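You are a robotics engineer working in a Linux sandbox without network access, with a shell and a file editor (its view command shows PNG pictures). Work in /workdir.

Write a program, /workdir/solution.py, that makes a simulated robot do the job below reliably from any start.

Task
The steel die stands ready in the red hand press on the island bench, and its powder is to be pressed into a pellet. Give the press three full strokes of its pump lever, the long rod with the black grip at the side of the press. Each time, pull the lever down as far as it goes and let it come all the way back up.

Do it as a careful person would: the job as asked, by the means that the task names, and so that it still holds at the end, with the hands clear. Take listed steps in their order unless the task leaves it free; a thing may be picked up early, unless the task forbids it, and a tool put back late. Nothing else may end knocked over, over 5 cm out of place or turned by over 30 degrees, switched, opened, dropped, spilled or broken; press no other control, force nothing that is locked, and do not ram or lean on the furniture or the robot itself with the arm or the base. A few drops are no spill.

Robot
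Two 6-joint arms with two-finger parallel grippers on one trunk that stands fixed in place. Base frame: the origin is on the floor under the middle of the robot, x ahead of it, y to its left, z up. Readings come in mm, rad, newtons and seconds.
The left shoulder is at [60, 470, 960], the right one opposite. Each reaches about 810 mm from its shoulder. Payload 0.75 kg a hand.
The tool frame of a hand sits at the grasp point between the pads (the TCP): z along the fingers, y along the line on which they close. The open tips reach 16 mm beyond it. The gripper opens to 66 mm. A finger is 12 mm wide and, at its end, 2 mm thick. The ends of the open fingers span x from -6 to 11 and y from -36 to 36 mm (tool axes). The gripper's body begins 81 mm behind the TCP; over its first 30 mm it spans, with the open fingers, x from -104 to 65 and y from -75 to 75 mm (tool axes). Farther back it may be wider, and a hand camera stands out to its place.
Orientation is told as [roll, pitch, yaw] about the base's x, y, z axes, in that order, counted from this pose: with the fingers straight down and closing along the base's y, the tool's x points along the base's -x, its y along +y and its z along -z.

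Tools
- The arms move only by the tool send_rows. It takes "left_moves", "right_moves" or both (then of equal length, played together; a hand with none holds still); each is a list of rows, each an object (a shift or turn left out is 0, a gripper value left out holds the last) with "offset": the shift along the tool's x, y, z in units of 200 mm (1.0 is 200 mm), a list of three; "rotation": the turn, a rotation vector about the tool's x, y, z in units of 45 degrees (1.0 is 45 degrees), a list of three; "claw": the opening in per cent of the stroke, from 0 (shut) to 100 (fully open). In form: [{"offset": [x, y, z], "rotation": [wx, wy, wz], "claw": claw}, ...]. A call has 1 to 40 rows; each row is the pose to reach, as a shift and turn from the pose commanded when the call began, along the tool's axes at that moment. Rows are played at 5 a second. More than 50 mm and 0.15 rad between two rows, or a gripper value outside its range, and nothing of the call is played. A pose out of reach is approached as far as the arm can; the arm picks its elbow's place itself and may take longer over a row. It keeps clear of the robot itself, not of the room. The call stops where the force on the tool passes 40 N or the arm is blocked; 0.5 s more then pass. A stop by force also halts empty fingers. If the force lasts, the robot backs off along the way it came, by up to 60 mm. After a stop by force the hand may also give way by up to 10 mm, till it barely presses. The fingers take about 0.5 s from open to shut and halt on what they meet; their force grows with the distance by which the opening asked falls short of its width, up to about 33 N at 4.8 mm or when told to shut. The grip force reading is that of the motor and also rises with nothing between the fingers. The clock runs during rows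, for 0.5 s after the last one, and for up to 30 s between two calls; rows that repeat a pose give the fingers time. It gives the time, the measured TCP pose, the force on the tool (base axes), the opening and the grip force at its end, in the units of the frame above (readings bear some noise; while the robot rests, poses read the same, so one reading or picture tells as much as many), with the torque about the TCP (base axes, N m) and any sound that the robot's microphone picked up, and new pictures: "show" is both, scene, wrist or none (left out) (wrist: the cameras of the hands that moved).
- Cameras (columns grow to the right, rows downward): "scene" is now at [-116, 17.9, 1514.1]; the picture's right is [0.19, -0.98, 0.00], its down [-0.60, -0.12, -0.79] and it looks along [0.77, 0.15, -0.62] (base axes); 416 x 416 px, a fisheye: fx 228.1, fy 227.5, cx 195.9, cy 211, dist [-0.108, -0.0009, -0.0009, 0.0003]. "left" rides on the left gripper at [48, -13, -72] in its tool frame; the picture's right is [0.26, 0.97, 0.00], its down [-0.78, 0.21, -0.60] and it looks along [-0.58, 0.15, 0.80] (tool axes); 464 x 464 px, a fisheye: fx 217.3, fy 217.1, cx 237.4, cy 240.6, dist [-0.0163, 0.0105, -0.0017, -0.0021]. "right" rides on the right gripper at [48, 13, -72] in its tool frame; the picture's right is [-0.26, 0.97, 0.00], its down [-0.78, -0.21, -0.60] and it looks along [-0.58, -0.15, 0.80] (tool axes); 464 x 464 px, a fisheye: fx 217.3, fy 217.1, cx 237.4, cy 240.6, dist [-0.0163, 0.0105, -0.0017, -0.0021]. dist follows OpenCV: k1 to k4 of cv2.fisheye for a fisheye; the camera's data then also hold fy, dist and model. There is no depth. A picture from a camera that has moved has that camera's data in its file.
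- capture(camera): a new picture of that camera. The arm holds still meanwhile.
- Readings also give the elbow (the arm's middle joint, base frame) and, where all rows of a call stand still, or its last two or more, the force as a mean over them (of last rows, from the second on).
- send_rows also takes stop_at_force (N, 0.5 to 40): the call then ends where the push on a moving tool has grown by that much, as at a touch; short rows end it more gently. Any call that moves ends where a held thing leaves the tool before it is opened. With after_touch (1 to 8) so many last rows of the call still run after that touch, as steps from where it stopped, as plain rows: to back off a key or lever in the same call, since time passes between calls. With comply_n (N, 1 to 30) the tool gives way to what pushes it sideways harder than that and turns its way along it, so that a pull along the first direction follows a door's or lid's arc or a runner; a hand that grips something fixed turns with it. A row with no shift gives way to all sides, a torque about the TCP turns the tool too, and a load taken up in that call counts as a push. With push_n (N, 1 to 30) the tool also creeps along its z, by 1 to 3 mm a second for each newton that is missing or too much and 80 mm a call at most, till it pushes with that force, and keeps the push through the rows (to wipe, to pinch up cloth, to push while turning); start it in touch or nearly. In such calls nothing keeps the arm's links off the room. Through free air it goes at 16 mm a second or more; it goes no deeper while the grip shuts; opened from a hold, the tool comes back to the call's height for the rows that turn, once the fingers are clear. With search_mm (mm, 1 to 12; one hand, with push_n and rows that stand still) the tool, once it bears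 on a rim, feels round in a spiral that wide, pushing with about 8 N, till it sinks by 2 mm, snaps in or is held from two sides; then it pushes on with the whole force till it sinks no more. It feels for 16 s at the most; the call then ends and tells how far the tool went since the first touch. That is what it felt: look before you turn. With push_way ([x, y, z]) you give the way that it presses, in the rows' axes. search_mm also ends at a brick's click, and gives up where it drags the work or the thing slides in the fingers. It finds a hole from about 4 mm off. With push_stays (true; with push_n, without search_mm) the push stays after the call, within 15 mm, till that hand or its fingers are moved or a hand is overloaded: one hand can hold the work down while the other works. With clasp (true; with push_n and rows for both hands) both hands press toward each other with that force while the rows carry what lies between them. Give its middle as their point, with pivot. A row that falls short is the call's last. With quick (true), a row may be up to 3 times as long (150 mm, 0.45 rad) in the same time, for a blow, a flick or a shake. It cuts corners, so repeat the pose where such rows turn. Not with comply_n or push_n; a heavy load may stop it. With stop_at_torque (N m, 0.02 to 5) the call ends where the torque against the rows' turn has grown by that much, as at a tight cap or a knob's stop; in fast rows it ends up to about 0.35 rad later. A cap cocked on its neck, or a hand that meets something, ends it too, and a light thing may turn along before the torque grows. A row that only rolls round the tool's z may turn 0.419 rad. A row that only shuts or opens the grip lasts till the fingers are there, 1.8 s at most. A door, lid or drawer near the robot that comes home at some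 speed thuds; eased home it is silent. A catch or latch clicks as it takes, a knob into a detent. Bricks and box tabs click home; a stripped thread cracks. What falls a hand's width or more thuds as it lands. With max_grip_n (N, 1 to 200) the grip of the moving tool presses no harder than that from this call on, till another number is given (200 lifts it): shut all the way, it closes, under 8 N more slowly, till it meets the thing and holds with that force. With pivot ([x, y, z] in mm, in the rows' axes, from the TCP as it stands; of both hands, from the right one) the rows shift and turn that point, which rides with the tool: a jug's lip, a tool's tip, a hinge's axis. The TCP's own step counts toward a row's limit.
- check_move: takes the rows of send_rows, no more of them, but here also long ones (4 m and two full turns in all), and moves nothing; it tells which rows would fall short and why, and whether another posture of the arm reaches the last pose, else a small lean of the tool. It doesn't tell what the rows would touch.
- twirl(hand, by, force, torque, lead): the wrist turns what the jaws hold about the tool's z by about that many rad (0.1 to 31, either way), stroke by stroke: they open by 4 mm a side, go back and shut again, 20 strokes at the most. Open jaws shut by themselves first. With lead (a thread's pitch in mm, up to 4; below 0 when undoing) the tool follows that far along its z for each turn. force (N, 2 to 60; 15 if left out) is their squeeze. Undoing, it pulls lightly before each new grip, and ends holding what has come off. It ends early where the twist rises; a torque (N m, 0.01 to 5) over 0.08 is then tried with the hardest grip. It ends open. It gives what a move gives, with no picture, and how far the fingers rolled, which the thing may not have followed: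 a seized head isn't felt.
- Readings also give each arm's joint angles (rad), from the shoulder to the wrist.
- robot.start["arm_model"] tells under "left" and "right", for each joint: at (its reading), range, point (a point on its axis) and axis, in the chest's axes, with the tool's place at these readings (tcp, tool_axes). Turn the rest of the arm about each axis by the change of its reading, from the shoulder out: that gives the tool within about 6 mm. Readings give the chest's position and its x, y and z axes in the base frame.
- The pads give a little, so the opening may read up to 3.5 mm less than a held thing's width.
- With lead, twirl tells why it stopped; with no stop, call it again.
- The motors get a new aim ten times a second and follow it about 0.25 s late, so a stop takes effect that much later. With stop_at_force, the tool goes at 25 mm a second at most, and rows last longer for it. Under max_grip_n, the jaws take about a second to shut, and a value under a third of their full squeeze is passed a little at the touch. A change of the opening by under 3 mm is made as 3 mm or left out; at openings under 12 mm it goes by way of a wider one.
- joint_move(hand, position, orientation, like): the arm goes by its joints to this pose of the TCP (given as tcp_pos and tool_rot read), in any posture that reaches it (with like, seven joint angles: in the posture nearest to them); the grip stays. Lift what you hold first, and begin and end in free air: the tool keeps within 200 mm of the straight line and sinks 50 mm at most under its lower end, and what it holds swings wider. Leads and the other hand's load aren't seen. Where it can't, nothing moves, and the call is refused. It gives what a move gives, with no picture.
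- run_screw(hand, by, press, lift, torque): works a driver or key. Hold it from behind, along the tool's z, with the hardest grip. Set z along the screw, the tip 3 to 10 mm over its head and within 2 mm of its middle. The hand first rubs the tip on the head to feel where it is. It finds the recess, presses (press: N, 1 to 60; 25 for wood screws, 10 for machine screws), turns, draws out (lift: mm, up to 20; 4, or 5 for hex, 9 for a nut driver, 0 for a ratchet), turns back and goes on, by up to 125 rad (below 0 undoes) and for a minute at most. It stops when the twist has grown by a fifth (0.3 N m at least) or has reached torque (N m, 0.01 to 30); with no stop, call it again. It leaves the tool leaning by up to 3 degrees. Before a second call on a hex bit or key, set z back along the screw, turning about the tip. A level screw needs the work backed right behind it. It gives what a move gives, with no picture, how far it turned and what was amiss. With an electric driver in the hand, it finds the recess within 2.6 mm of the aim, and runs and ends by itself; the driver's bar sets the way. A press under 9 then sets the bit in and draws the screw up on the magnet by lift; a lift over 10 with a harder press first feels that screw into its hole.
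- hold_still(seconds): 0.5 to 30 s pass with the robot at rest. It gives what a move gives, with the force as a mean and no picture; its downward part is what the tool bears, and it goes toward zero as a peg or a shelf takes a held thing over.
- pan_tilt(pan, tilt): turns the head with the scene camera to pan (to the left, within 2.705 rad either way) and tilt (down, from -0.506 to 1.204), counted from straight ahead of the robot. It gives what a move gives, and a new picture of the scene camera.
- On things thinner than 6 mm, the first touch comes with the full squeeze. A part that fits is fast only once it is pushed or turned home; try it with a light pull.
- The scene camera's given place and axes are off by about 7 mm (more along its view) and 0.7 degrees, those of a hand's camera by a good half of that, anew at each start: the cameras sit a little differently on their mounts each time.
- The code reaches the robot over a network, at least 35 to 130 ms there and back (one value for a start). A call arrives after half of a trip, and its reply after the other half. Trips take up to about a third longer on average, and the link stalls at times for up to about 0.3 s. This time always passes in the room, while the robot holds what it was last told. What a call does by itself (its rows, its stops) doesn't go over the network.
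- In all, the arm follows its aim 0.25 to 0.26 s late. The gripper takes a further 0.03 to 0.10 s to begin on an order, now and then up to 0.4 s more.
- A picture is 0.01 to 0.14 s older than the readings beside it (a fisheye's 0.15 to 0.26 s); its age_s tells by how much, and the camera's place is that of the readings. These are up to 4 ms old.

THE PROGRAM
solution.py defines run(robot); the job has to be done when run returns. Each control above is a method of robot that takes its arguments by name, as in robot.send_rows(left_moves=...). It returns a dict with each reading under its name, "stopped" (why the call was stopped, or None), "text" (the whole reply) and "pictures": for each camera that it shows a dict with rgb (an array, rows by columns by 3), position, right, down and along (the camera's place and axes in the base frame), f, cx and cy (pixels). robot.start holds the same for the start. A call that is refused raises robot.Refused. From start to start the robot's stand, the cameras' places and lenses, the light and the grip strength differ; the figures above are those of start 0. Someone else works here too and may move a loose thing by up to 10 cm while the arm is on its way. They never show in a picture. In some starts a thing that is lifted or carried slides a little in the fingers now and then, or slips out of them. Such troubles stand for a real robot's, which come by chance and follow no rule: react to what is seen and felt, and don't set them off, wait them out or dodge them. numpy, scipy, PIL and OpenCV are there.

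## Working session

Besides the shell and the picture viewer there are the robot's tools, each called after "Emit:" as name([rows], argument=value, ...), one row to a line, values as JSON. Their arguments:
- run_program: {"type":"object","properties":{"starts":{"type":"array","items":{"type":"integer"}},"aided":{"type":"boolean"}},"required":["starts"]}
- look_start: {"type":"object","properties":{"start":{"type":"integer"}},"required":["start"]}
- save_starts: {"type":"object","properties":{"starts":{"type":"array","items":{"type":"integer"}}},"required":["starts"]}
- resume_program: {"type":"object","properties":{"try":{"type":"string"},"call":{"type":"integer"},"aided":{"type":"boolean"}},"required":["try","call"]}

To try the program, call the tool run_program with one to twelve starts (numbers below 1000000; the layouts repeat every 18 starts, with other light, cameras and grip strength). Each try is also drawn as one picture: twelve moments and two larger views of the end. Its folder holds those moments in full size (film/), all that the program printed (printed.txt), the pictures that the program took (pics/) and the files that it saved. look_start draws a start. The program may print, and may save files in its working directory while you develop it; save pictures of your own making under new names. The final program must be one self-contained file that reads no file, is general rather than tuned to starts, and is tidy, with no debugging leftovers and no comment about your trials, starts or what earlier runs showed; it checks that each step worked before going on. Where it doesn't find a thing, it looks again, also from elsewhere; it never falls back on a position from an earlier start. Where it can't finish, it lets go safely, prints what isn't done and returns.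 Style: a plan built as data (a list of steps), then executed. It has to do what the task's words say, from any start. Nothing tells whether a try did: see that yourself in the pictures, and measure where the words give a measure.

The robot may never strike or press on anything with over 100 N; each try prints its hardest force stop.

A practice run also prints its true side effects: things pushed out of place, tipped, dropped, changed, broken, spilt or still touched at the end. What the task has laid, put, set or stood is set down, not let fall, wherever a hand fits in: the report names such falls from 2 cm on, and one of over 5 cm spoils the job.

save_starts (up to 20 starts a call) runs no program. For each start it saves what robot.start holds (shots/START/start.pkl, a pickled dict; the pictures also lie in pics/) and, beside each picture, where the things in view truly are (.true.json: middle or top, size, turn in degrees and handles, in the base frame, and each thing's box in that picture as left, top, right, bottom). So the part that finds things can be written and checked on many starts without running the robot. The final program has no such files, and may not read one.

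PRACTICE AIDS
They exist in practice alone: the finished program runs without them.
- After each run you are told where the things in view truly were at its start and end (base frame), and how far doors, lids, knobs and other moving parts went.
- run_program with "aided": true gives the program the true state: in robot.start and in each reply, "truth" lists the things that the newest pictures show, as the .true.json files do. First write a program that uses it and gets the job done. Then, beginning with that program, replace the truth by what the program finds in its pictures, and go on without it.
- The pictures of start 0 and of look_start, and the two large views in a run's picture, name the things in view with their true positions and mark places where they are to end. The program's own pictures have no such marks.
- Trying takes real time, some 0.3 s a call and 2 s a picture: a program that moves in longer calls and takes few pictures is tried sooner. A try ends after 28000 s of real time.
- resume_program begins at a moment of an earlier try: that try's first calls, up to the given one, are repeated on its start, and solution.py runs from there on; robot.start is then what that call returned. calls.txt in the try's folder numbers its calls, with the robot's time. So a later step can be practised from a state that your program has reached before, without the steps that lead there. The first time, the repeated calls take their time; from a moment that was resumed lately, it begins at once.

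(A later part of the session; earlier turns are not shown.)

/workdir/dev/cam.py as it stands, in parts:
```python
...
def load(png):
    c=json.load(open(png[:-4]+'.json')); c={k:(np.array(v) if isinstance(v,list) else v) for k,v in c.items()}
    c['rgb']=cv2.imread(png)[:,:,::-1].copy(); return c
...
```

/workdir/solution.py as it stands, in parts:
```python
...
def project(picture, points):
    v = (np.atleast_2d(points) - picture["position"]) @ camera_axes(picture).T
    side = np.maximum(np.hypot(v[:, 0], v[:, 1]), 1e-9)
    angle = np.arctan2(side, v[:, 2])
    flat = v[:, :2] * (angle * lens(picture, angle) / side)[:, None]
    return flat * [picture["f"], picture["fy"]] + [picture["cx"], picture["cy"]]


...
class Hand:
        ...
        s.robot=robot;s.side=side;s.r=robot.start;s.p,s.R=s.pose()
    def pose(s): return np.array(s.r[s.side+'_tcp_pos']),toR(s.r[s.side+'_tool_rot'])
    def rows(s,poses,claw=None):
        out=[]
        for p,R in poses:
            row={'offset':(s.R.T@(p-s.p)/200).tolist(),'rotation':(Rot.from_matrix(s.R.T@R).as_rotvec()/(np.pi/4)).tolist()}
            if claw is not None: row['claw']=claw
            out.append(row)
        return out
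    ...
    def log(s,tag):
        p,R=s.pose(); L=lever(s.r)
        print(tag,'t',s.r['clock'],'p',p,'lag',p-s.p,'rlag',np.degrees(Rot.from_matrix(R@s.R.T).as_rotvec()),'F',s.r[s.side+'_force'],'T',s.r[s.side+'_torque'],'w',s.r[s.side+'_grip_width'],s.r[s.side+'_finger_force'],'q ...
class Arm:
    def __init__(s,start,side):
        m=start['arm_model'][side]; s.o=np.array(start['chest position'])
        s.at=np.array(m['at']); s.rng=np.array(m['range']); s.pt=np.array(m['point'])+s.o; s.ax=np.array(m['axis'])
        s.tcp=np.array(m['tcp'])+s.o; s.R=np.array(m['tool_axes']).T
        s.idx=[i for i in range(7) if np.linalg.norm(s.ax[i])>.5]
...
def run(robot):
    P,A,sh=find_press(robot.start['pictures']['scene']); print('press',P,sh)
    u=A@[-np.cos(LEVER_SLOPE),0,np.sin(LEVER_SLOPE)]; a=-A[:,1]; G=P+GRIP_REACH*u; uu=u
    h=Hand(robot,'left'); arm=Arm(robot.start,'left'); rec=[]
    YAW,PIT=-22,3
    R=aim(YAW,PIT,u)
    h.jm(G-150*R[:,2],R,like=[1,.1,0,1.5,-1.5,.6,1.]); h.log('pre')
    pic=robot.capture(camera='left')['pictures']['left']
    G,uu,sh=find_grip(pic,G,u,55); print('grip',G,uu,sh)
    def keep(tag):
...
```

```bash
cd /workdir; cat > dev/main.py <<'EOF'
"""Give the pump lever of the red hand press three full strokes.

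The head camera finds the press and the hand camera finds the lever's grip. The hand
takes the grip from the side, with one finger on top of it, and swings the lever along
its arc until it feels the end stop, down and up. Lengths are in mm, forces in N.
"""
import itertools
from collections import namedtuple

import cv2
import numpy as np
from scipy.ndimage import gaussian_filter, map_coordinates
from scipy.optimize import least_squares
from scipy.spatial import ConvexHull
from scipy.spatial.transform import Rotation

STROKES = 3
UP = np.array([0.0, 0.0, 1.0])

# The press's shape, from the lever's hinge: x to its back, y to its left, z up.
RED_BOXES = [((-196, -17, -118), (34, 252, -37)), ((-115, 29, 174), (-39, 250, 216))]
RAISED_LEVER = np.array([-0.727, 0.0, 0.687])
GRIP_REACH, GRIP_LENGTH, GRIP_RADIUS = 296.0, 90.0, 11.0
SHORTEST_STROKE, LONGEST_STROKE = 25.0, 38.0  # degrees, as the arm reads them

# Where to look from: (pan, tilt) of the head, and shifts of the hand along its own axes.
HEAD_VIEWS = [(0.0, 0.5), (0.5, 0.6), (-0.5, 0.6), (1.2, 0.5), (-1.2, 0.5)]
HAND_VIEWS = [(0, 0, 0), (0, 0, -40), (0, 35, -20), (0, -35, -20), (-35, 0, -20), (35, 0, -20)]

# How to take the grip: (heading, rise) of the fingers in degrees, best first.
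APPROACHES = list(itertools.product((58, 50, 66, 42), (3, 10, -6)))
STAND_OFF = 150.0
HOLD_OUT, HOLD_DEPTH = 12.0, 12.0  # beyond the grip's middle; behind the TCP
HOLD_TOLERANCE = np.array([10.0, 9.0, 7.0])

# How to swing the lever.
FINE_STEP, COARSE_STEP, STEP_PER_ROW = 0.8, 3.0, 1.0  # degrees
STOP_PUSH, MOST_PUSH = 11.0, 35.0  # on top of what moving it takes; in all
RAISED_TOLERANCE = 3.0  # degrees

TOOL_DOWN = np.diag([-1.0, 1.0, -1.0])
JOINT_STIFFNESS = np.array([250.0, 250.0, np.inf, 250.0, 100.0, 100.0, 100.0]) * 1000  # N mm / rad
SIDE_POSTURE = np.array([0.7, 0.2, 0.0, 1.3, -1.4, -0.5, 0.7])
ELBOW, WRIST_BEND = 3, 5

Pose = namedtuple("Pose", "place axes")
Fit = namedtuple("Fit", "place axes share")


class Trouble(Exception):
    """A step did not work."""


class Slipped(Trouble):
    """The grip is no longer between the fingers."""


# ---------------------------------------------------------------- geometry

def unit(vectors):
    vectors = np.asarray(vectors, float)
    return vectors / np.linalg.norm(vectors, axis=-1, keepdims=True)


def turn(vector):
    return Rotation.from_rotvec(vector).as_matrix()


def turn_between(axes, to_axes):
    return Rotation.from_matrix(to_axes @ axes.T).as_rotvec()


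def swung(pose, hinge, vector):
    return Pose(hinge + turn(vector) @ (pose.place - hinge), turn(vector) @ pose.axes)


def frame(z, toward_x):
    """Axes with the given z, and x as near to `toward_x` as it can be."""
    y = unit(np.cross(z, toward_x))
    return np.c_[np.cross(y, z), y, z]


# ---------------------------------------------------------------- seeing

def camera_axes(picture):
    return np.array([picture["right"], picture["down"], picture["along"]], float)


def lens(picture, angle):
    return 1 + sum(k * angle ** (2 * i + 2) for i, k in enumerate(picture["dist"]))


def project(picture, points):
    seen = (np.atleast_2d(points) - picture["position"]) @ camera_axes(picture).T
    side = np.maximum(np.hypot(seen[:, 0], seen[:, 1]), 1e-9)
    angle = np.arctan2(side, seen[:, 2])
    flat = seen[:, :2] * (angle * lens(picture, angle) / side)[:, None]
    return flat * [picture["f"], picture["fy"]] + [picture["cx"], picture["cy"]]


def sight(picture, pixel):
    flat = (np.asarray(pixel, float) - [picture["cx"], picture["cy"]]) / [picture["f"], picture["fy"]]
    angle = side = max(np.hypot(*flat), 1e-9)
    for _ in range(20):
        angle = min(side / lens(picture, angle), 1.7)
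    return unit(np.r_[flat * np.sin(angle) / side, np.cos(angle)] @ camera_axes(picture))


def redness(picture):
    rgb = gaussian_filter(picture["rgb"].astype(float), (0.6, 0.6, 0))
    total = rgb.sum(2)
    lit = rgb[total >= np.percentile(total, 60)] + 1
    cast = np.median(lit / lit.mean(1, keepdims=True), axis=0)
    red, green, blue = np.moveaxis(rgb / cast, 2, 0)
    return (red - green - np.abs(green - blue)) / (total + 30)


def darkness(picture):
    return -gaussian_filter(picture["rgb"].astype(float).mean(2), 0.6)


def outline(picture, solids, pose, gap=2.0):
    """Points along the outlines of convex solids, their pixels and outward normals."""
    parts = []
    for solid in solids:
        corners = pose.place + solid @ pose.axes.T
        rays = unit(corners - picture["position"])
        rays = rays @ frame(unit(rays.mean(0)), picture["right"])
        hull = ConvexHull(rays[:, :2] / rays[:, 2:]).vertices
        ring = corners[np.r_[hull, hull[0]]]
        run = np.r_[0, np.cumsum(np.linalg.norm(np.diff(project(picture, ring), axis=0), axis=1))]
        at = np.arange(0, run[-1] - 0.1, gap)
        points, beside = (np.column_stack([np.interp(at + d, run, axis) for axis in ring.T]) for d in (0, 0.1))
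        pixels = project(picture, points)
        normals = unit(project(picture, beside) - pixels) @ [[0, -1], [1, 0]]
        normals *= np.sign(((pixels - pixels.mean(0)) * normals).sum(1))[:, None]
        parts.append((points, pixels, normals))
    return [np.vstack(part) for part in zip(*parts)]


def best_shift(field, pixels, normals, span, contrast):
    """The shift in the picture that gives an outline the most contrast, and its score."""
    padded = np.pad(field, span, mode="edge")
    last = np.array(field.shape[::-1]) - 1

    def around(pixel):
        x, y = np.clip(np.rint(pixel), 0, last).astype(int)
        return padded[y:y + 2 * span + 1, x:x + 2 * span + 1]

    score = sum(np.clip((around(p - 3 * n) - around(p + 3 * n)) / contrast, -1, 1) for p, n in zip(pixels, normals))
    row, column = np.unravel_index(np.argmax(score), score.shape)
    return np.array([column, row]) - span, score[row, column] / len(pixels)


def nearest_edges(field, pixels, normals, span, contrast):
    """How far along each normal the field drops, and whether it clearly does."""
    steps = np.arange(-span - 1, span + 1.01, 0.25)
    lines = pixels[:, None] + steps[None, :, None] * normals[:, None]
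    values = map_coordinates(field, [lines[..., 1], lines[..., 0]], order=1, mode="nearest")
    drop, steps = values[:, :-8] - values[:, 8:], steps[4:-4]
    peak = np.argmax(drop * np.exp(-0.5 * (steps / span) ** 2), axis=1)
    height = drop[np.arange(len(peak)), peak]
    weight = np.maximum(drop - 0.6 * height[:, None], 0) * (np.abs(steps - steps[peak][:, None]) <= 1.5)
    return (weight * steps).sum(1) / np.maximum(weight.sum(1), 1e-9), height > contrast / 4


def fit_shape(picture, field, contrast, solids, guesses, span, leeway):
    """Fit solids that stand out in `field`; the fit's share is how much of their outline shows.

    Each guess may shift by `span` pixels; the best one may then turn by about `leeway` rad.
    """
    trials = [(guess, *best_shift(field, *outline(picture, solids, guess, 4.0)[1:], span, contrast))
              for guess in guesses]
    guess, shift, _ = max(trials, key=lambda trial: trial[2])
    way = sight(picture, project(picture, guess.place)[0] + shift)
    pose = Pose(picture["position"] + way * np.linalg.norm(guess.place - picture["position"]), guess.axes)
    for reach in (7, 5, 4, 3, 2, 2):
        points, pixels, normals = outline(picture, solids, pose)
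        offsets, found = nearest_edges(field, pixels, normals, reach, contrast)
        if found.sum() < 12:
            return Fit(*pose, 0.0)

        def misfit(change):
            moved = pose.place + change[:3] + (points - pose.place) @ turn(change[3:]).T
            gaps = (((project(picture, moved) - pixels) * normals).sum(1) - offsets)[found]
            return np.r_[np.sign(gaps) * np.sqrt(np.log1p((3 * gaps / reach) ** 2)),
                         turn_between(guess.axes, turn(change[3:]) @ pose.axes) / leeway,
                         change[:3] / 50]

        change = least_squares(misfit, np.zeros(6), x_scale=[1, 1, 1, 0.01, 0.01, 0.01], max_nfev=15).x
        pose = Pose(pose.place + change[:3], turn(change[3:]) @ pose.axes)
    offsets, found = nearest_edges(field, *outline(picture, solids, pose)[1:], 2, contrast)
    return Fit(*pose, float(np.mean(found & (np.abs(offsets) < 1.2))))


def find_press(picture):
    """The press's pose, placed at the lever's hinge, or None."""
    field = redness(picture)
    solids = [np.array(list(itertools.product(*zip(*box))), float) for box in RED_BOXES]
    _, _, stats, middles = cv2.connectedComponentsWithStats((field > 0.08).astype(np.uint8))
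    blobs = sorted(zip(stats[1:, cv2.CC_STAT_AREA], middles[1:]), key=lambda blob: -blob[0])
    fits = []
    for middle in [middle for area, middle in blobs[:3] if area > 200]:
        way = sight(picture, middle)
        guesses = [Pose(picture["position"] + way * distance - axes @ solids[0].mean(0), axes)
                   for distance in np.geomspace(650, 1350, 12)
                   for axes in (turn(yaw * UP) for yaw in np.radians([-30, -15, 0, 15, 30]))]
        fits.append(fit_shape(picture, field, 0.12, solids, guesses, 12, np.array([0.003, 0.003, 0.3])))
    best = max(fits, key=lambda fit: fit.share, default=None)
    return Pose(best.place, best.axes) if best and best.share > 0.62 else None


def find_grip(picture, expected, doubt):
    """The pose of the black grip (z along the lever) within about `doubt` of `expected`, or None."""
    angles = np.linspace(0, 2 * np.pi, 48, endpoint=False)
    rim = GRIP_RADIUS * np.c_[np.cos(angles), np.sin(angles), np.zeros(48)]
    solid = np.vstack([rim + UP * GRIP_LENGTH / 2, rim - UP * GRIP_LENGTH / 2])
    distance = np.linalg.norm(expected.place - picture["position"])
    way = (expected.place - picture["position"]) / distance
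    guesses = [Pose(expected.place + way * deeper, turn(way * roll) @ expected.axes)
               for deeper in np.linspace(-1, 1, 7) * min(doubt, distance / 3) for roll in (-0.12, 0, 0.12)]
    span = int(picture["f"] * np.arctan(doubt / distance))
    fit = fit_shape(picture, darkness(picture), 40.0, [solid], guesses, span, 0.08)
    near = np.linalg.norm(fit.place - expected.place) < 1.6 * doubt
    aligned = fit.axes[:, 2] @ expected.axes[:, 2] > np.cos(np.radians(18))
    return Pose(fit.place, fit.axes) if fit.share > 0.7 and near and aligned else None


# ---------------------------------------------------------------- moving

class Hand:
    """One arm: its latest readings, its kinematics and its moves."""

    def __init__(self, robot, side):
        self.robot, self.side, self.reply = robot, side, robot.start
        self.model = {name: np.array(value) for name, value in robot.start["arm_model"][side].items()}
        self.chest = Pose(np.array(robot.start["chest position"]), np.array(robot.start["chest axes"]).T)
        self.rest = self.pose, self.read("joint angles")

    def read(self, name):
        return np.array(self.reply[f"{self.side}_{name}"], float)

    @property
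    def pose(self):
        return Pose(self.read("tcp_pos"), Rotation.from_euler("xyz", self.read("tool_rot")).as_matrix() @ TOOL_DOWN)

    @property
    def holds_grip(self):
        return abs(self.read("grip_width") - 2 * GRIP_RADIUS) < 6

    def forward(self, joints):
        """The tool's pose at these joint angles, and its Jacobian (shift over turn)."""
        origin, axes = self.chest
        points, ways = [], []
        for point, axis, angle in zip(self.model["point"], self.model["axis"], joints - self.model["at"]):
            points.append(origin + axes @ point)
            ways.append(axes @ axis)
            axes = axes @ turn(axis * angle)
            origin = points[-1] - axes @ point
        pose = Pose(origin + axes @ self.model["tcp"], axes @ self.model["tool_axes"].T)
        return pose, np.c_[np.cross(ways, pose.place - np.array(points)), ways].T

    def solve(self, goal, joints):
        """Joint angles near `joints` that reach `goal`, or None."""
        weights = np.repeat([1.0, 200.0], 3)
        for _ in range(60):
            pose, jacobian = self.forward(joints)
            error = weights * np.r_[goal.place - pose.place, turn_between(pose.axes, goal.axes)]
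            if np.linalg.norm(error) < 1:
                return joints
            jacobian = weights[:, None] * jacobian
            step = jacobian.T @ np.linalg.solve(jacobian @ jacobian.T + 100 * np.eye(6), error)
            joints = np.clip(joints + step * min(1, 0.4 / np.abs(step).max()), *self.model["range"].T)
        return None

    def can_follow(self, poses):
        """Whether the poses lie in reach with a bent elbow and a bent wrist."""
        joints = SIDE_POSTURE
        for pose in poses:
            joints = self.solve(pose, joints)
            if joints is None or joints[ELBOW] < 0.75 or abs(joints[WRIST_BEND]) < 0.25:
                return False
        return True

    def yielding(self, force):
        """About how far the soft joints give under this force on the tool."""
        jacobian = self.forward(self.read("joint angles"))[1][:3]
        return jacobian @ (jacobian.T @ force / JOINT_STIFFNESS)

    def follow(self, poses, **extra):
        """Shift and turn the command as these poses differ from the measured one."""
        place, axes = self.pose
        rows = [{"offset": (axes.T @ (pose.place - place) / 200).tolist(),
                 "rotation": (axes.T @ turn_between(axes, pose.axes) / (np.pi / 4)).tolist(), **extra}
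                for pose in poses]
        self.reply = self.robot.send_rows(**{f"{self.side}_moves": rows})

    def go(self, goal):
        place, axes = self.pose
        shift, spin = goal.place - place, turn_between(axes, goal.axes)
        count = int(max(np.linalg.norm(shift) / 20, np.linalg.norm(spin) / 0.08)) + 1
        self.follow([Pose(place + shift * part, turn(spin * part) @ axes) for part in np.arange(1, count + 1) / count])

    def travel(self, goal, joints):
        angles = Rotation.from_matrix(goal.axes @ TOOL_DOWN).as_euler("xyz")
        self.reply = self.robot.joint_move(hand=self.side, position=goal.place.tolist(),
                                           orientation=angles.tolist(), like=joints.tolist())

    def set_fingers(self, opening):
        self.follow([self.pose] * 3, claw=opening)

    def look(self):
        return self.robot.capture(camera=self.side)["pictures"][self.side]


def backed(pose, distance):
    return Pose(pose.place - distance * pose.axes[:, 2], pose.axes)


def holding_pose(grip, way):
    """The tool's pose on the grip with the fingers along `way` and the camera toward the hinge."""
    along = grip.axes[:, 2]
    return Pose(grip.place + HOLD_OUT * along + HOLD_DEPTH * way, frame(way, -along))


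# ---------------------------------------------------------------- the job

class Job:
    """What is known about the press, and the steps of the plan."""

    def __init__(self, robot):
        self.robot = robot
        self.hand = None
        self.press = None  # its pose, from the head camera
        self.way = None  # the direction of the fingers
        self.grip = None  # its pose, as the hand camera last saw it
        self.raised = None  # the same, seen from between the fingers before the first stroke
        self.hinge = self.spoke = None  # of the held lever, in the arm's readings
        self.at_lever = False
        self.strokes = 0

    @property
    def down_axis(self):
        return -self.press.axes[:, 1]

    @property
    def lever(self):
        return self.press.axes @ RAISED_LEVER

    def locate_press(self):
        self.press = find_press(self.robot.start["pictures"]["scene"])
        for pan, tilt in HEAD_VIEWS:
            if self.press is None:
                self.press = find_press(self.robot.pan_tilt(pan=pan, tilt=tilt)["pictures"]["scene"])
        if self.press is None:
            raise Trouble("the red press is not to be seen")
        self.grip = Pose(self.press.place + GRIP_REACH * self.lever, frame(self.lever, UP))

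    def choose_hand(self):
        for (side, sense), (heading, rise) in itertools.product((("left", -1), ("right", 1)), APPROACHES):
            hand = Hand(self.robot, side)
            way = self.press.axes @ Rotation.from_euler("yz", [-rise, sense * heading], degrees=True).apply([1, 0, 0])
            hold = holding_pose(self.grip, way)
            arc = [swung(hold, self.press.place, self.down_axis * angle) for angle in np.radians(range(0, 36, 4))]
            if hand.can_follow([backed(hold, STAND_OFF)] + arc):
                self.hand, self.way = hand, way
                return
        raise Trouble("no hand reaches the lever's whole stroke")

    def face_grip(self):
        """Bring the open hand before the grip and find the grip with its camera."""
        post = backed(holding_pose(self.grip, self.way), STAND_OFF)
        joints = self.hand.solve(post, SIDE_POSTURE)
        if joints is None:
            raise Trouble("the place before the grip is out of reach")
        self.hand.travel(post, joints)
        if np.linalg.norm(self.hand.pose.place - post.place) > 40:
            raise Trouble("the hand did not get before the grip")
        for shift in HAND_VIEWS:
            if any(shift):
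                self.hand.go(Pose(post.place + post.axes @ shift, post.axes))
            if self.see_grip(60):
                return
        raise Trouble("the lever's black grip is not to be seen")

    def see_grip(self, doubt):
        grip = find_grip(self.hand.look(), self.grip, doubt)
        self.grip = grip or self.grip
        return grip is not None

    def take_grip(self):
        """Close in by sight until the grip lies between the fingers, and shut them."""
        for _ in range(10):
            hold = holding_pose(self.grip, self.way)
            miss = hold.axes.T @ (hold.place - self.hand.pose.place)
            if np.all(np.abs(miss) < HOLD_TOLERANCE):
                break
            lined_up = np.hypot(miss[0], miss[1]) < 18
            self.at_lever = True
            self.hand.go(backed(hold, 80 if miss[2] > 110 else 45 if miss[2] > 65 or not lined_up else 0))
            if not (self.see_grip(25) or self.see_grip(40)):
                raise Slipped("lost sight of the grip")
        else:
            raise Slipped("the fingers did not get round the grip")
        self.raised = self.raised or self.grip
        offset = self.hand.pose.place - self.grip.place
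        self.hand.set_fingers(0)
        if not self.hand.holds_grip:
            raise Slipped("the fingers did not shut on the grip")
        self.spoke = GRIP_REACH * self.lever + offset
        self.hinge = self.hand.pose.place - self.spoke

    def angle(self):
        """Degrees by which the held lever is down."""
        axis, spoke = self.down_axis, self.hand.pose.place - self.hinge
        return np.degrees(np.arctan2(np.cross(self.spoke, spoke) @ axis,
                                     self.spoke @ spoke - (self.spoke @ axis) * (spoke @ axis)))

    def downward(self):
        return unit(np.cross(self.down_axis, self.hand.pose.place - self.hinge))

    def swing(self, degrees):
        """Move along the lever's arc, giving way to any force across it."""
        force, pose = self.hand.read("force"), self.hand.pose
        give = 0.7 * self.hand.yielding(force - (force @ self.downward()) * self.downward())
        give *= 6 / max(np.linalg.norm(give), 6)
        count = int(np.ceil(abs(degrees) / STEP_PER_ROW))
        self.hand.follow([swung(Pose(pose.place + give * min(1, 2 * part), pose.axes), self.hinge,
                                self.down_axis * np.radians(degrees * part))
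                          for part in np.arange(1, count + 1) / count])
        if not self.hand.holds_grip:
            raise Slipped("the grip slipped out of the fingers")

    def drive_to_stop(self, sense, earliest, latest):
        """Swing down (sense 1) or up (-1) until a harder push moves the lever no farther."""
        earliest, latest = sense * earliest, sense * latest
        farthest, moving_pushes, refusals, step = sense * self.angle(), [], 0, FINE_STEP
        for _ in range(90):
            self.swing(sense * step)
            push = -sense * self.hand.read("force") @ self.downward()
            gained = sense * self.angle() - farthest > 0.35 * step
            farthest = max(farthest, sense * self.angle())
            enough = min(np.median(moving_pushes[-3:]) + STOP_PUSH, MOST_PUSH) if moving_pushes else MOST_PUSH
            if self.hand.reply["stopped"]:
                refusals = 1 if gained else refusals + 1
            elif gained:
                moving_pushes.append(push)
                refusals = 0
            if farthest >= earliest and not gained and (push > enough or refusals >= 2):
                return
            if refusals >= 4 or farthest > latest:
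                break
            easy = gained and not refusals and np.linalg.norm(self.hand.read("force")) < 30
            step = np.clip(earliest - farthest, FINE_STEP, COARSE_STEP) if easy else FINE_STEP
        raise Trouble(f"the lever's end stop was not felt; it is {self.angle():.0f} degrees down")

    def pull_down(self):
        self.drive_to_stop(1, SHORTEST_STROKE, LONGEST_STROKE)

    def ease_up(self):
        self.drive_to_stop(-1, RAISED_TOLERANCE, -3 * RAISED_TOLERANCE)

    def let_go(self):
        self.hand.set_fingers(100)
        if self.hand.read("grip_width") < 55:
            raise Trouble("the fingers did not open")

    def check_raised(self):
        if not (self.see_grip(25) or self.see_grip(40)):
            raise Slipped("lost sight of the grip")
        sunk = (self.grip.place - self.raised.place) @ np.cross(self.down_axis, self.lever)
        if np.degrees(sunk / GRIP_REACH) > RAISED_TOLERANCE:
            raise Trouble("the lever did not come all the way up")
        self.strokes += 1

    def withdraw(self):
        self.hand.go(backed(self.hand.pose, STAND_OFF))
        self.at_lever = False

    def go_to_rest(self):
        self.hand.travel(*self.hand.rest)


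def run(robot):
    job = Job(robot)
    plan = [Job.locate_press, Job.choose_hand, Job.face_grip]
    plan += [Job.take_grip, Job.pull_down, Job.ease_up, Job.let_go, Job.check_raised] * STROKES
    plan += [Job.withdraw, Job.go_to_rest]
    try:
        for step in plan:
            step(job)
    except Trouble as e:
        print("TROUBLE", step.__name__, e)
EOF
cat > dev/spy.py <<'EOF'


# ======== development logging only ========
np.set_printoptions(precision=1,suppress=True,linewidth=220)
_run=run
def _lever(r):
    for x in r.get('truth') or []:
        if 'pump' in x['name']: return x['now']
_swing=Job.swing
_log=[]
def _sw(self,d):
    a0=self.angle()
    try: _swing(self,d)
    finally:
        h=self.hand;F=h.read('force');t=self.downward()
        print(f"  d {d:4.1f} ang {self.angle():5.1f} adv {self.angle()-a0:5.2f} true {_lever(h.reply)} Ft {-F@t:5.1f} Fp {np.linalg.norm(F-(F@t)*t):4.1f} w {h.read('grip_width')} T {h.read('torque')}",('STOP '+h.reply['stopped'][:80]) if h.reply['stopped'] else '')
        _log.append((d,self.angle(),_lever(h.reply),-F@t,np.linalg.norm(F),bool(h.reply['stopped'])))
Job.swing=_sw
_fs=fit_shape
def fit_shape(*a):
    f=_fs(*a); _shares.append(f.share); print('   fit',f.place,f.axes[:,2]*100,round(f.share,2)); return f
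_shares=[];_air=[];_sum=[]
_see=Job.see_grip
def _sg(self,d):
    ok=_see(self,d); h=self.hand; p=h.pose; hold=holding_pose(self.grip,self.way)
    _air.append(np.linalg.norm(h.read('force')))
    print('  see',ok,'miss',hold.axes.T@(hold.place-p.place),'F %.0f'%_air[-1],'q',np.round(h.read('joint angles'),2).tolist(),'true',_lever(h.reply),h.reply['stopped'] or ''); return ok
Job.see_grip=_sg
_dts=Job.drive_to_stop
def _d(self,s,*a):
    _log.clear(); print('drive',s); _dts(self,s,*a)
    if s>0:
        mid=[l[3] for l in _log if 20<l[1]<25.5]
        _sum.append('dn ang %.1f true %s lvl %.0f end %.0f maxF %.0f stops %d'%(max(l[1] for l in _log),max(l[2] or 0 for l in _log),np.median(mid),_log[-1][3],max(l[4] for l in _log),sum(l[5] for l in _log)))
    else: _sum[-1]+=' | up ang %.1f true %s end %.0f maxF %.0f stops %d'%(_log[-1][1],_log[-1][2],_log[-1][3],max(l[4] for l in _log),sum(l[5] for l in _log))
Job.drive_to_stop=_d
def run(robot):
    _run(robot)
    print('\n'*1+'SUM '+'\nSUM '.join(_sum)); print('SUM air max %.0f'%max(_air or [0]),'shares',np.round(np.array(_shares)*100).astype(int).tolist())
EOF
cat dev/main.py dev/spy.py > solution.py
cat > dev/t_off.py <<'EOF'
import sys,pickle,json,time,glob,os; sys.path.insert(0,'dev')
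import main as M, numpy as np
np.set_printoptions(precision=2,suppress=True,linewidth=200)
class Rb: pass
for s in (0,1,2):
    r=Rb(); r.start=pickle.load(open(f'shots/{s}/start.pkl','rb')); j=M.Job(r); t=time.time()
    j.locate_press(); j.choose_hand(); post=M.backed(M.holding_pose(j.grip,j.way),M.STAND_OFF); q=j.hand.solve(post,M.SIDE_POSTURE)
    print(s,j.press.place,j.hand.side,j.way,post.place,q,time.time()-t)
    q0=j.hand.rest[1]
    print(np.array([j.hand.forward(q0+(q-q0)*k)[0].place for k in np.linspace(0,1,7)]).round().tolist())
EOF
python3 dev/t_off.py
```

```text
0 [ 688.74   70.89 1041.33] left [ 0.52 -0.85  0.05] [ 393.83  191.11 1246.72] [ 0.44 -0.34  0.    2.   -1.36 -0.6   0.63] 0.6097331047058105
[[301.0, 470.0, 1158.0], [376.0, 491.0, 1155.0], [443.0, 491.0, 1182.0], [490.0, 452.0, 1224.0], [503.0, 374.0, 1260.0], [471.0, 277.0, 1270.0], [394.0, 191.0, 1247.0]]
1 [ 731.64   11.84 1036.  ] left [ 0.51 -0.86  0.05] [ 437.47  134.03 1241.28] [ 0.54 -0.12  0.    1.81 -1.27 -0.52  0.54] 0.5635542869567871
[[300.0, 470.0, 1158.0], [383.0, 483.0, 1153.0], [460.0, 472.0, 1175.0], [516.0, 423.0, 1211.0], [537.0, 337.0, 1245.0], [511.0, 231.0, 1257.0], [437.0, 134.0, 1241.0]]
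2 [ 783.31   19.06 1050.01] left [ 0.52 -0.85  0.05] [ 486.8   136.87 1254.47] [ 0.47  0.01  0.    1.61 -1.39 -0.56  0.67] 0.5633459091186523
[[300.0, 470.0, 1158.0], [392.0, 490.0, 1159.0], [476.0, 484.0, 1189.0], [540.0, 437.0, 1233.0], [568.0, 349.0, 1270.0], [550.0, 238.0, 1280.0], [487.0, 137.0, 1254.0]]
```

```bash
cd /workdir; python3 - <<'EOF'
s=open('dev/main.py').read()
s=s.replace('''STAND_OFF = 150.0
''','''STAND_OFF, GATE_OFF = 150.0, 110.0  # from the grip along the fingers; from there away from the press
''')
s=s.replace('''            if hand.can_follow([backed(hold, STAND_OFF)] + arc):
                self.hand, self.way = hand, way
                return
        raise Trouble("no hand reaches the lever's whole stroke")

    def face_grip(self):
        """Bring the open hand before the grip and find the grip with its camera."""
        post = backed(holding_pose(self.grip, self.way), STAND_OFF)
        joints = self.hand.solve(post, SIDE_POSTURE)
        if joints is None:
            raise Trouble("the place before the grip is out of reach")
        self.hand.travel(post, joints)
        if np.linalg.norm(self.hand.pose.place - post.place) > 40:
            raise Trouble("the hand did not get before the grip")
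        for shift in HAND_VIEWS:
            if any(shift):
                self.hand.go(Pose(post.place + post.axes @ shift, post.axes))
            if self.see_grip(60):
''','''            post = backed(hold, STAND_OFF)
            gate = Pose(post.place - GATE_OFF * self.press.axes[:, 0], post.axes)
            if hand.can_follow([gate, post] + arc):
                self.hand, self.way, self.post, self.gate = hand, way, post, gate
                return
        raise Trouble("no hand reaches the lever's whole stroke")

    def turn_hand_to_lever(self):
        self.hand.travel(self.gate, self.hand.solve(self.gate, SIDE_POSTURE))
        if np.linalg.norm(self.hand.pose.place - self.gate.place) > 40:
            raise Trouble("the hand did not get before the press")

    def face_grip(self):
        """Bring the open hand before the grip and find the grip with its camera."""
        for shift in HAND_VIEWS:
            self.hand.go(Pose(self.post.place + self.post.axes @ shift, self.post.axes))
            if self.see_grip(60):
''')
s=s.replace('''        self.way = None  # the direction of the fingers
''','''        self.way = None  # the direction of the fingers
        self.post = self.gate = None  # where the hand looks at the grip; where it turns, clear of the press
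''')
s=s.replace('''        self.hand.travel(*self.hand.rest)''','''        self.hand.go(self.gate)
        self.hand.travel(*self.hand.rest)''')
s=s.replace("Job.choose_hand, Job.face_grip]","Job.choose_hand, Job.turn_hand_to_lever, Job.face_grip]")
open('dev/main.py','w').write(s)
t=open('dev/t_off.py').read().replace("post=M.backed(M.holding_pose(j.grip,j.way),M.STAND_OFF)","post=j.gate")
open('dev/t_off.py','w').write(t)
EOF
python3 dev/t_off.py; cat dev/main.py dev/spy.py > solution.py
```

```text
0 [ 688.74   70.89 1041.33] left [ 0.52 -0.85  0.05] [ 283.84  192.7  1246.89] [ 0.72 -0.67  0.    2.22 -1.46 -0.31  0.75] 0.5990791320800781
[[301.0, 470.0, 1158.0], [353.0, 483.0, 1156.0], [400.0, 475.0, 1181.0], [429.0, 432.0, 1221.0], [425.0, 357.0, 1257.0], [375.0, 267.0, 1269.0], [284.0, 193.0, 1247.0]]
1 [ 731.64   11.84 1036.  ] left [ 0.51 -0.86  0.05] [ 327.49  136.26 1241.47] [ 0.78 -0.42  0.    2.08 -1.07 -0.29  0.35] 0.6025035381317139
[[300.0, 470.0, 1158.0], [362.0, 467.0, 1149.0], [417.0, 442.0, 1162.0], [453.0, 389.0, 1189.0], [456.0, 309.0, 1219.0], [414.0, 217.0, 1240.0], [327.0, 137.0, 1242.0]]
2 [ 783.31   19.06 1050.01] left [ 0.52 -0.85  0.05] [ 376.8   137.41 1254.39] [ 0.66 -0.3   0.    1.94 -1.26 -0.38  0.53] 0.6131322383880615
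[[300.0, 470.0, 1158.0], [371.0, 477.0, 1154.0], [436.0, 462.0, 1174.0], [481.0, 412.0, 1210.0], [493.0, 328.0, 1245.0], [458.0, 228.0, 1263.0], [377.0, 138.0, 1254.0]]
```

Emit:
run_program(starts=[2,3], aided=true)

```text
start 2: the program ran to its end; ended at 141 s after 126 calls; force stops 4, the hardest at 44 N; side effects: none; picture: runs/007_start2/film.png
truly, at the start (base frame, mm): pellet press pump handle middle [619.0, 20.0, 1182.0], turned to -0.0 degrees (shut 0.0, open 30.0); polished weld mount middle [460.0, 440.0, 909.0], turned -90.0 degrees; powder vial middle [460.0, -580.0, 930.0], turned -90.0 degrees; ball mill time dial middle [550.0, -450.0, 984.0], turned to -0.0 degrees (shut 0.0, open 100.0); micro spatula middle [460.0, -424.0, 901.0], turned -84.0 degrees; ball mill start button middle [558.0, -512.0, 986.0], slid to -0.0 (shut 0.0, open 3.0); hardness tester start button middle [560.0, 535.0, 978.0], slid to -0.0 (shut 0.0, open 3.0); hardness tester power switch middle [557.0, 708.0, 979.0], turned to -7.0 degrees (shut -7.0, open 7.0); indenter middle [670.0, 620.0, 1198.0], slid to 0.0 (shut 0.0, open 62.0); mill hood middle [712.0, -340.0, 1103.0], turned to -0.0 degrees (shut 0.0, open 80.0)
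truly, at the end (base frame, mm): pellet press pump handle middle [619.0, 20.0, 1182.0], turned to -0.0 degrees (shut 0.0, open 30.0); polished weld mount middle [460.0, 440.0, 909.0], turned -90.0 degrees; powder vial middle [460.0, -580.0, 930.0], turned -90.0 degrees; ball mill time dial middle [550.0, -450.0, 984.0], turned to -0.0 degrees (shut 0.0, open 100.0); micro spatula middle [460.0, -424.0, 901.0], turned -84.0 degrees; ball mill start button middle [558.0, -512.0, 986.0], slid to -0.0 (shut 0.0, open 3.0); ball mill power switch middle [556.0, -240.0, 987.0], turned to -7.0 degrees (shut -7.0, open 7.0); indenter middle [670.0, 620.0, 1198.0], slid to 0.0 (shut 0.0, open 62.0); mill hood middle [712.0, -340.0, 1103.0], turned to -0.0 degrees (shut 0.0, open 80.0)
truly, parts that move: pellet press pump handle turns from 0 (shut) to 30 (open) degrees: -0 at the start, -0 to 30 on the way, -0 at the end; ball mill time dial turns from 0 (shut) to 100 (open) degrees: -0 at the start, -0 to -0 on the way, -0 at the end; ball mill start button slides from 0 (shut) to 3 (open) mm: -0 at the start, -0 to -0 on the way, -0 at the end; hardness tester start button slides from 0 (shut) to 3 (open) mm: -0 at the start, -0 to -0 on the way, -0 at the end; hardness tester power switch turns from -7 (shut) to 7 (open) degrees: -7 at the start, -7 to -7 on the way, -7 at the end; indenter slides from 0 (shut) to 62 (open) mm: 0 at the start, 0 to 0 on the way, 0 at the end; mill hood turns from 0 (shut) to 80 (open) degrees: -0 at the start, -0 to -0 on the way, -0 at the end; pellet press release valve turns from 0 (shut) to 90 (open) degrees: -0 at the start, -0 to -0 on the way, -0 at the end
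-0.29 true 29.5 Ft  12.6 Fp 12.7 w 20.5 T [ 0.2  0.3 -0.1] 
  d  0.8 ang  26.6 adv  0.55 true 30.0 Ft  13.1 Fp  4.3 w 20.6 T [ 0.4  0.4 -0.1] 
  d  0.8 ang  26.7 adv  0.05 true 30.0 Ft  17.1 Fp 12.7 w 20.6 T [ 0.3  0.5 -0.2] 
  d  0.8 ang  26.7 adv  0.05 true 30.0 Ft  19.8 Fp  6.2 w 20.8 T [ 0.5  0.7 -0.1] 
  d  0.8 ang  26.8 adv  0.05 true 30.0 Ft  26.0 Fp  9.7 w 21.1 T [ 0.3  0.9 -0.1] 
  d  0.8 ang  26.9 adv  0.12 true 30.0 Ft  30.7 Fp 11.0 w 21.6 T [ 0.2  0.9 -0.3] 
drive -1
  d -0.8 ang  27.0 adv  0.04 true 30.0 Ft  24.3 Fp  7.3 w 21.4 T [ 0.5  0.9 -0.1] 
  d -0.8 ang  27.0 adv  0.01 true 30.0 Ft  13.7 Fp  5.4 w 21.4 T [-0.8 -0.  -0.4] 
  d -0.8 ang  26.9 adv -0.06 true 30.0 Ft   7.0 Fp 13.9 w 21.3 T [-0.6 -0.1 -0.3] 
  d -0.8 ang  26.5 adv -0.43 true 29.7 Ft   3.8 Fp 16.6 w 21.0 T [-0.8 -0.1 -0.3] 
  d -3.0 ang  23.5 adv -2.98 true 26.7 Ft   0.5 Fp 21.2 w 21.0 T [-0.6 -0.2 -0.4] 
  d -3.0 ang  19.9 adv -3.55 true 23.1 Ft  -2.3 Fp 19.2 w 21.0 T [-0.6  0.1 -0.5] 
  d -3.0 ang  16.5 adv -3.41 true 19.6 Ft  -4.5 Fp 16.4 w 21.0 T [-0.5  0.2 -0.6] 
  d -3.0 ang  13.2 adv -3.28 true 16.2 Ft  -3.2 Fp 11.8 w 21.0 T [-0.8  0.1 -0.3] 
  d -3.0 ang  10.0 adv -3.25 true 12.7 Ft  -5.8 Fp 15.1 w 21.0 T [-0.3  0.5 -0.4] 
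  d -3.0 ang   6.8 adv -3.24 true 9.2 Ft  -6.3 Fp 11.3 w 21.0 T [-0.9  0.3 -0.5] 
  d -3.0 ang   3.9 adv -2.88 true 6.0 Ft  -9.3 Fp 15.7 w 21.1 T [-0.6  0.5 -0.7] 
  d -0.9 ang   2.9 adv -0.94 true 5.0 Ft  -8.1 Fp 11.8 w 21.1 T [-0.9  0.3 -0.6] 
  d -0.8 ang   2.2 adv -0.79 true 4.1 Ft  -9.2 Fp  9.2 w 21.1 T [-0.8  0.2 -0.5] 
  d -0.8 ang   1.4 adv -0.79 true 3.1 Ft -12.6 Fp  9.7 w 21.1 T [-0.8  0.3 -0.7] 
  d -0.8 ang   0.7 adv -0.61 true 2.3 Ft -12.5 Fp  7.3 w 21.1 T [-0.8  0.1 -0.6] 
  d -0.8 ang  -0.3 adv -1.00 true 1.2 Ft -13.2 Fp  7.9 w 21.1 T [-0.7  0.3 -0.8] 
  d -0.8 ang  -1.1 adv -0.80 true 0.3 Ft -18.3 Fp  3.9 w 21.1 T [-0.2  0.7 -0.3] 
  d -0.8 ang  -1.3 adv -0.22 true -0.0 Ft -30.3 Fp 11.6 w 21.1 T [-0.5  0.5 -0. ] 
   fit [ 568.3   43.6 1234.3] [-69.9   2.2  71.5] 0.97
  see True miss [ -3.1 -17.7   0.5] F 5 q [0.59, 0.44, 0.0, 1.06, -1.35, -0.35, 0.66] true -0.0 

SUM dn ang 27.7 true 30.0 lvl 17 end 28 maxF 30 stops 0 | up ang -0.0 true -0.0 end 13 maxF 30 stops 2
SUM dn ang 27.6 true 30.0 lvl 17 end 34 maxF 37 stops 0 | up ang 0.0 true -0.0 end -31 maxF 37 stops 0
SUM dn ang 26.9 true 30.0 lvl 19 end 31 maxF 33 stops 1 | up ang -1.3 true -0.0 end -30 maxF 32 stops 0
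SUM air max 26 shares [83, 29, 99, 100, 100, 100, 100, 93, 88, 97]

start 3: the program crashed; ended at 1 s after 1 calls; force stops 0; side effects: none; picture: runs/007_start3/film.png
truly, at the start (base frame, mm): pellet press pump handle middle [519.0, 70.0, 1182.0], turned to -0.0 degrees (shut 0.0, open 30.0); ball mill start button middle [458.0, -462.0, 986.0], slid to -0.0 (shut 0.0, open 3.0); ball mill time dial middle [450.0, -400.0, 984.0], turned to -0.0 degrees (shut 0.0, open 100.0); powder vial middle [360.0, -530.0, 930.0], turned -90.0 degrees; polished weld mount middle [360.0, 490.0, 909.0], turned -90.0 degrees; hardness tester start button middle [460.0, 585.0, 978.0], slid to -0.0 (shut 0.0, open 3.0); micro spatula middle [360.0, -374.0, 901.0], turned -84.0 degrees; indenter middle [570.0, 670.0, 1198.0], slid to 0.0 (shut 0.0, open 62.0); ball mill power switch middle [456.0, -190.0, 987.0], turned to -7.0 degrees (shut -7.0, open 7.0); mill hood middle [612.0, -290.0, 1103.0], turned to -0.0 degrees (shut 0.0, open 80.0); hardness tester load dial middle [640.0, 585.0, 1290.0], turned to 0.0 degrees (shut 0.0, open 120.0); stirring rod middle [340.0, 150.0, 903.0], turned -88.0 degrees; pellet die middle [600.0, 210.0, 1056.0], turned 90.0 degrees; pellet press ram middle [600.0, 210.0, 1016.0], slid to -0.0 (shut 0.0, open 12.0); pellet press release valve middle [456.0, 138.0, 945.0], turned to -0.0 degrees (shut 0.0, open 90.0); lab balance tare button middle [476.0, -830.0, 961.0], slid to -0.0 (shut 0.0, open 2.0)
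truly, at the end (base frame, mm): pellet press pump handle middle [519.0, 70.0, 1182.0], turned to -0.0 degrees (shut 0.0, open 30.0); ball mill start button middle [458.0, -462.0, 986.0], slid to -0.0 (shut 0.0, open 3.0); ball mill time dial middle [450.0, -400.0, 984.0], turned to -0.0 degrees (shut 0.0, open 100.0); powder vial middle [360.0, -530.0, 930.0], turned -90.0 degrees; polished weld mount middle [360.0, 490.0, 909.0], turned -90.0 degrees; hardness tester start button middle [460.0, 585.0, 978.0], slid to -0.0 (shut 0.0, open 3.0); micro spatula middle [360.0, -374.0, 901.0], turned -84.0 degrees; indenter middle [570.0, 670.0, 1198.0], slid to 0.0 (shut 0.0, open 62.0); ball mill power switch middle [456.0, -190.0, 987.0], turned to -7.0 degrees (shut -7.0, open 7.0); mill hood middle [612.0, -290.0, 1103.0], turned to -0.0 degrees (shut 0.0, open 80.0); hardness tester load dial middle [640.0, 585.0, 1290.0], turned to 0.0 degrees (shut 0.0, open 120.0); stirring rod middle [340.0, 150.0, 903.0], turned -88.0 degrees; pellet die middle [600.0, 210.0, 1056.0], turned 90.0 degrees; pellet press ram middle [600.0, 210.0, 1016.0], slid to -0.0 (shut 0.0, open 12.0); pellet press release valve middle [456.0, 138.0, 945.0], turned to -0.0 degrees (shut 0.0, open 90.0); lab balance tare button middle [476.0, -830.0, 961.0], slid to -0.0 (shut 0.0, open 2.0)
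truly, parts that move: pellet press pump handle turns from 0 (shut) to 30 (open) degrees: -0 at the start, -0 to -0 on the way, -0 at the end; ball mill start button slides from 0 (shut) to 3 (open) mm: -0 at the start, -0 to -0 on the way, -0 at the end; ball mill time dial turns from 0 (shut) to 100 (open) degrees: -0 at the start, -0 to -0 on the way, -0 at the end; hardness tester start button slides from 0 (shut) to 3 (open) mm: -0 at the start, -0 to -0 on the way, -0 at the end; indenter slides from 0 (shut) to 62 (open) mm: 0 at the start, 0 to 0 on the way, 0 at the end; ball mill power switch turns from -7 (shut) to 7 (open) degrees: -7 at the start, -7 to -7 on the way, -7 at the end; mill hood turns from 0 (shut) to 80 (open) degrees: -0 at the start, -0 to -0 on the way, -0 at the end; hardness tester load dial turns from 0 (shut) to 120 (open) degrees: 0 at the start, 0 to 0 on the way, 0 at the end
   fit [ 677.1   80.7 1034.5] [  0.2  -0.6 100. ] 0.82
   fit [ 973.5  176.4 1159.9] [  0.1  -0.1 100. ] 0.28
Traceback (most recent call last):
  File "solution.py", line 532, in run
    _run(robot)
    ~~~~^^^^^^^
  File "solution.py", line 492, in run
    step(job)
    ~~~~^^^^^
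  File "solution.py", line 374, in turn_hand_to_lever
    self.hand.travel(self.gate, self.hand.solve(self.gate, SIDE_POSTURE))
    ~~~~~~~~~~~~~~~~^^^^^^^^^^^^^^^^^^^^^^^^^^^^^^^^^^^^^^^^^^^^^^^^^^^^^
  File "solution.py", line 306, in travel
    self.reply = self.robot.joint_move(hand=self.side, position=goal.place.tolist(),
                 ~~~~~~~~~~~~~~~~~~~~~^^^^^^^^^^^^^^^^^^^^^^^^^^^^^^^^^^^^^^^^^^^^^^
Refused: it found no way there; nothing moved
```

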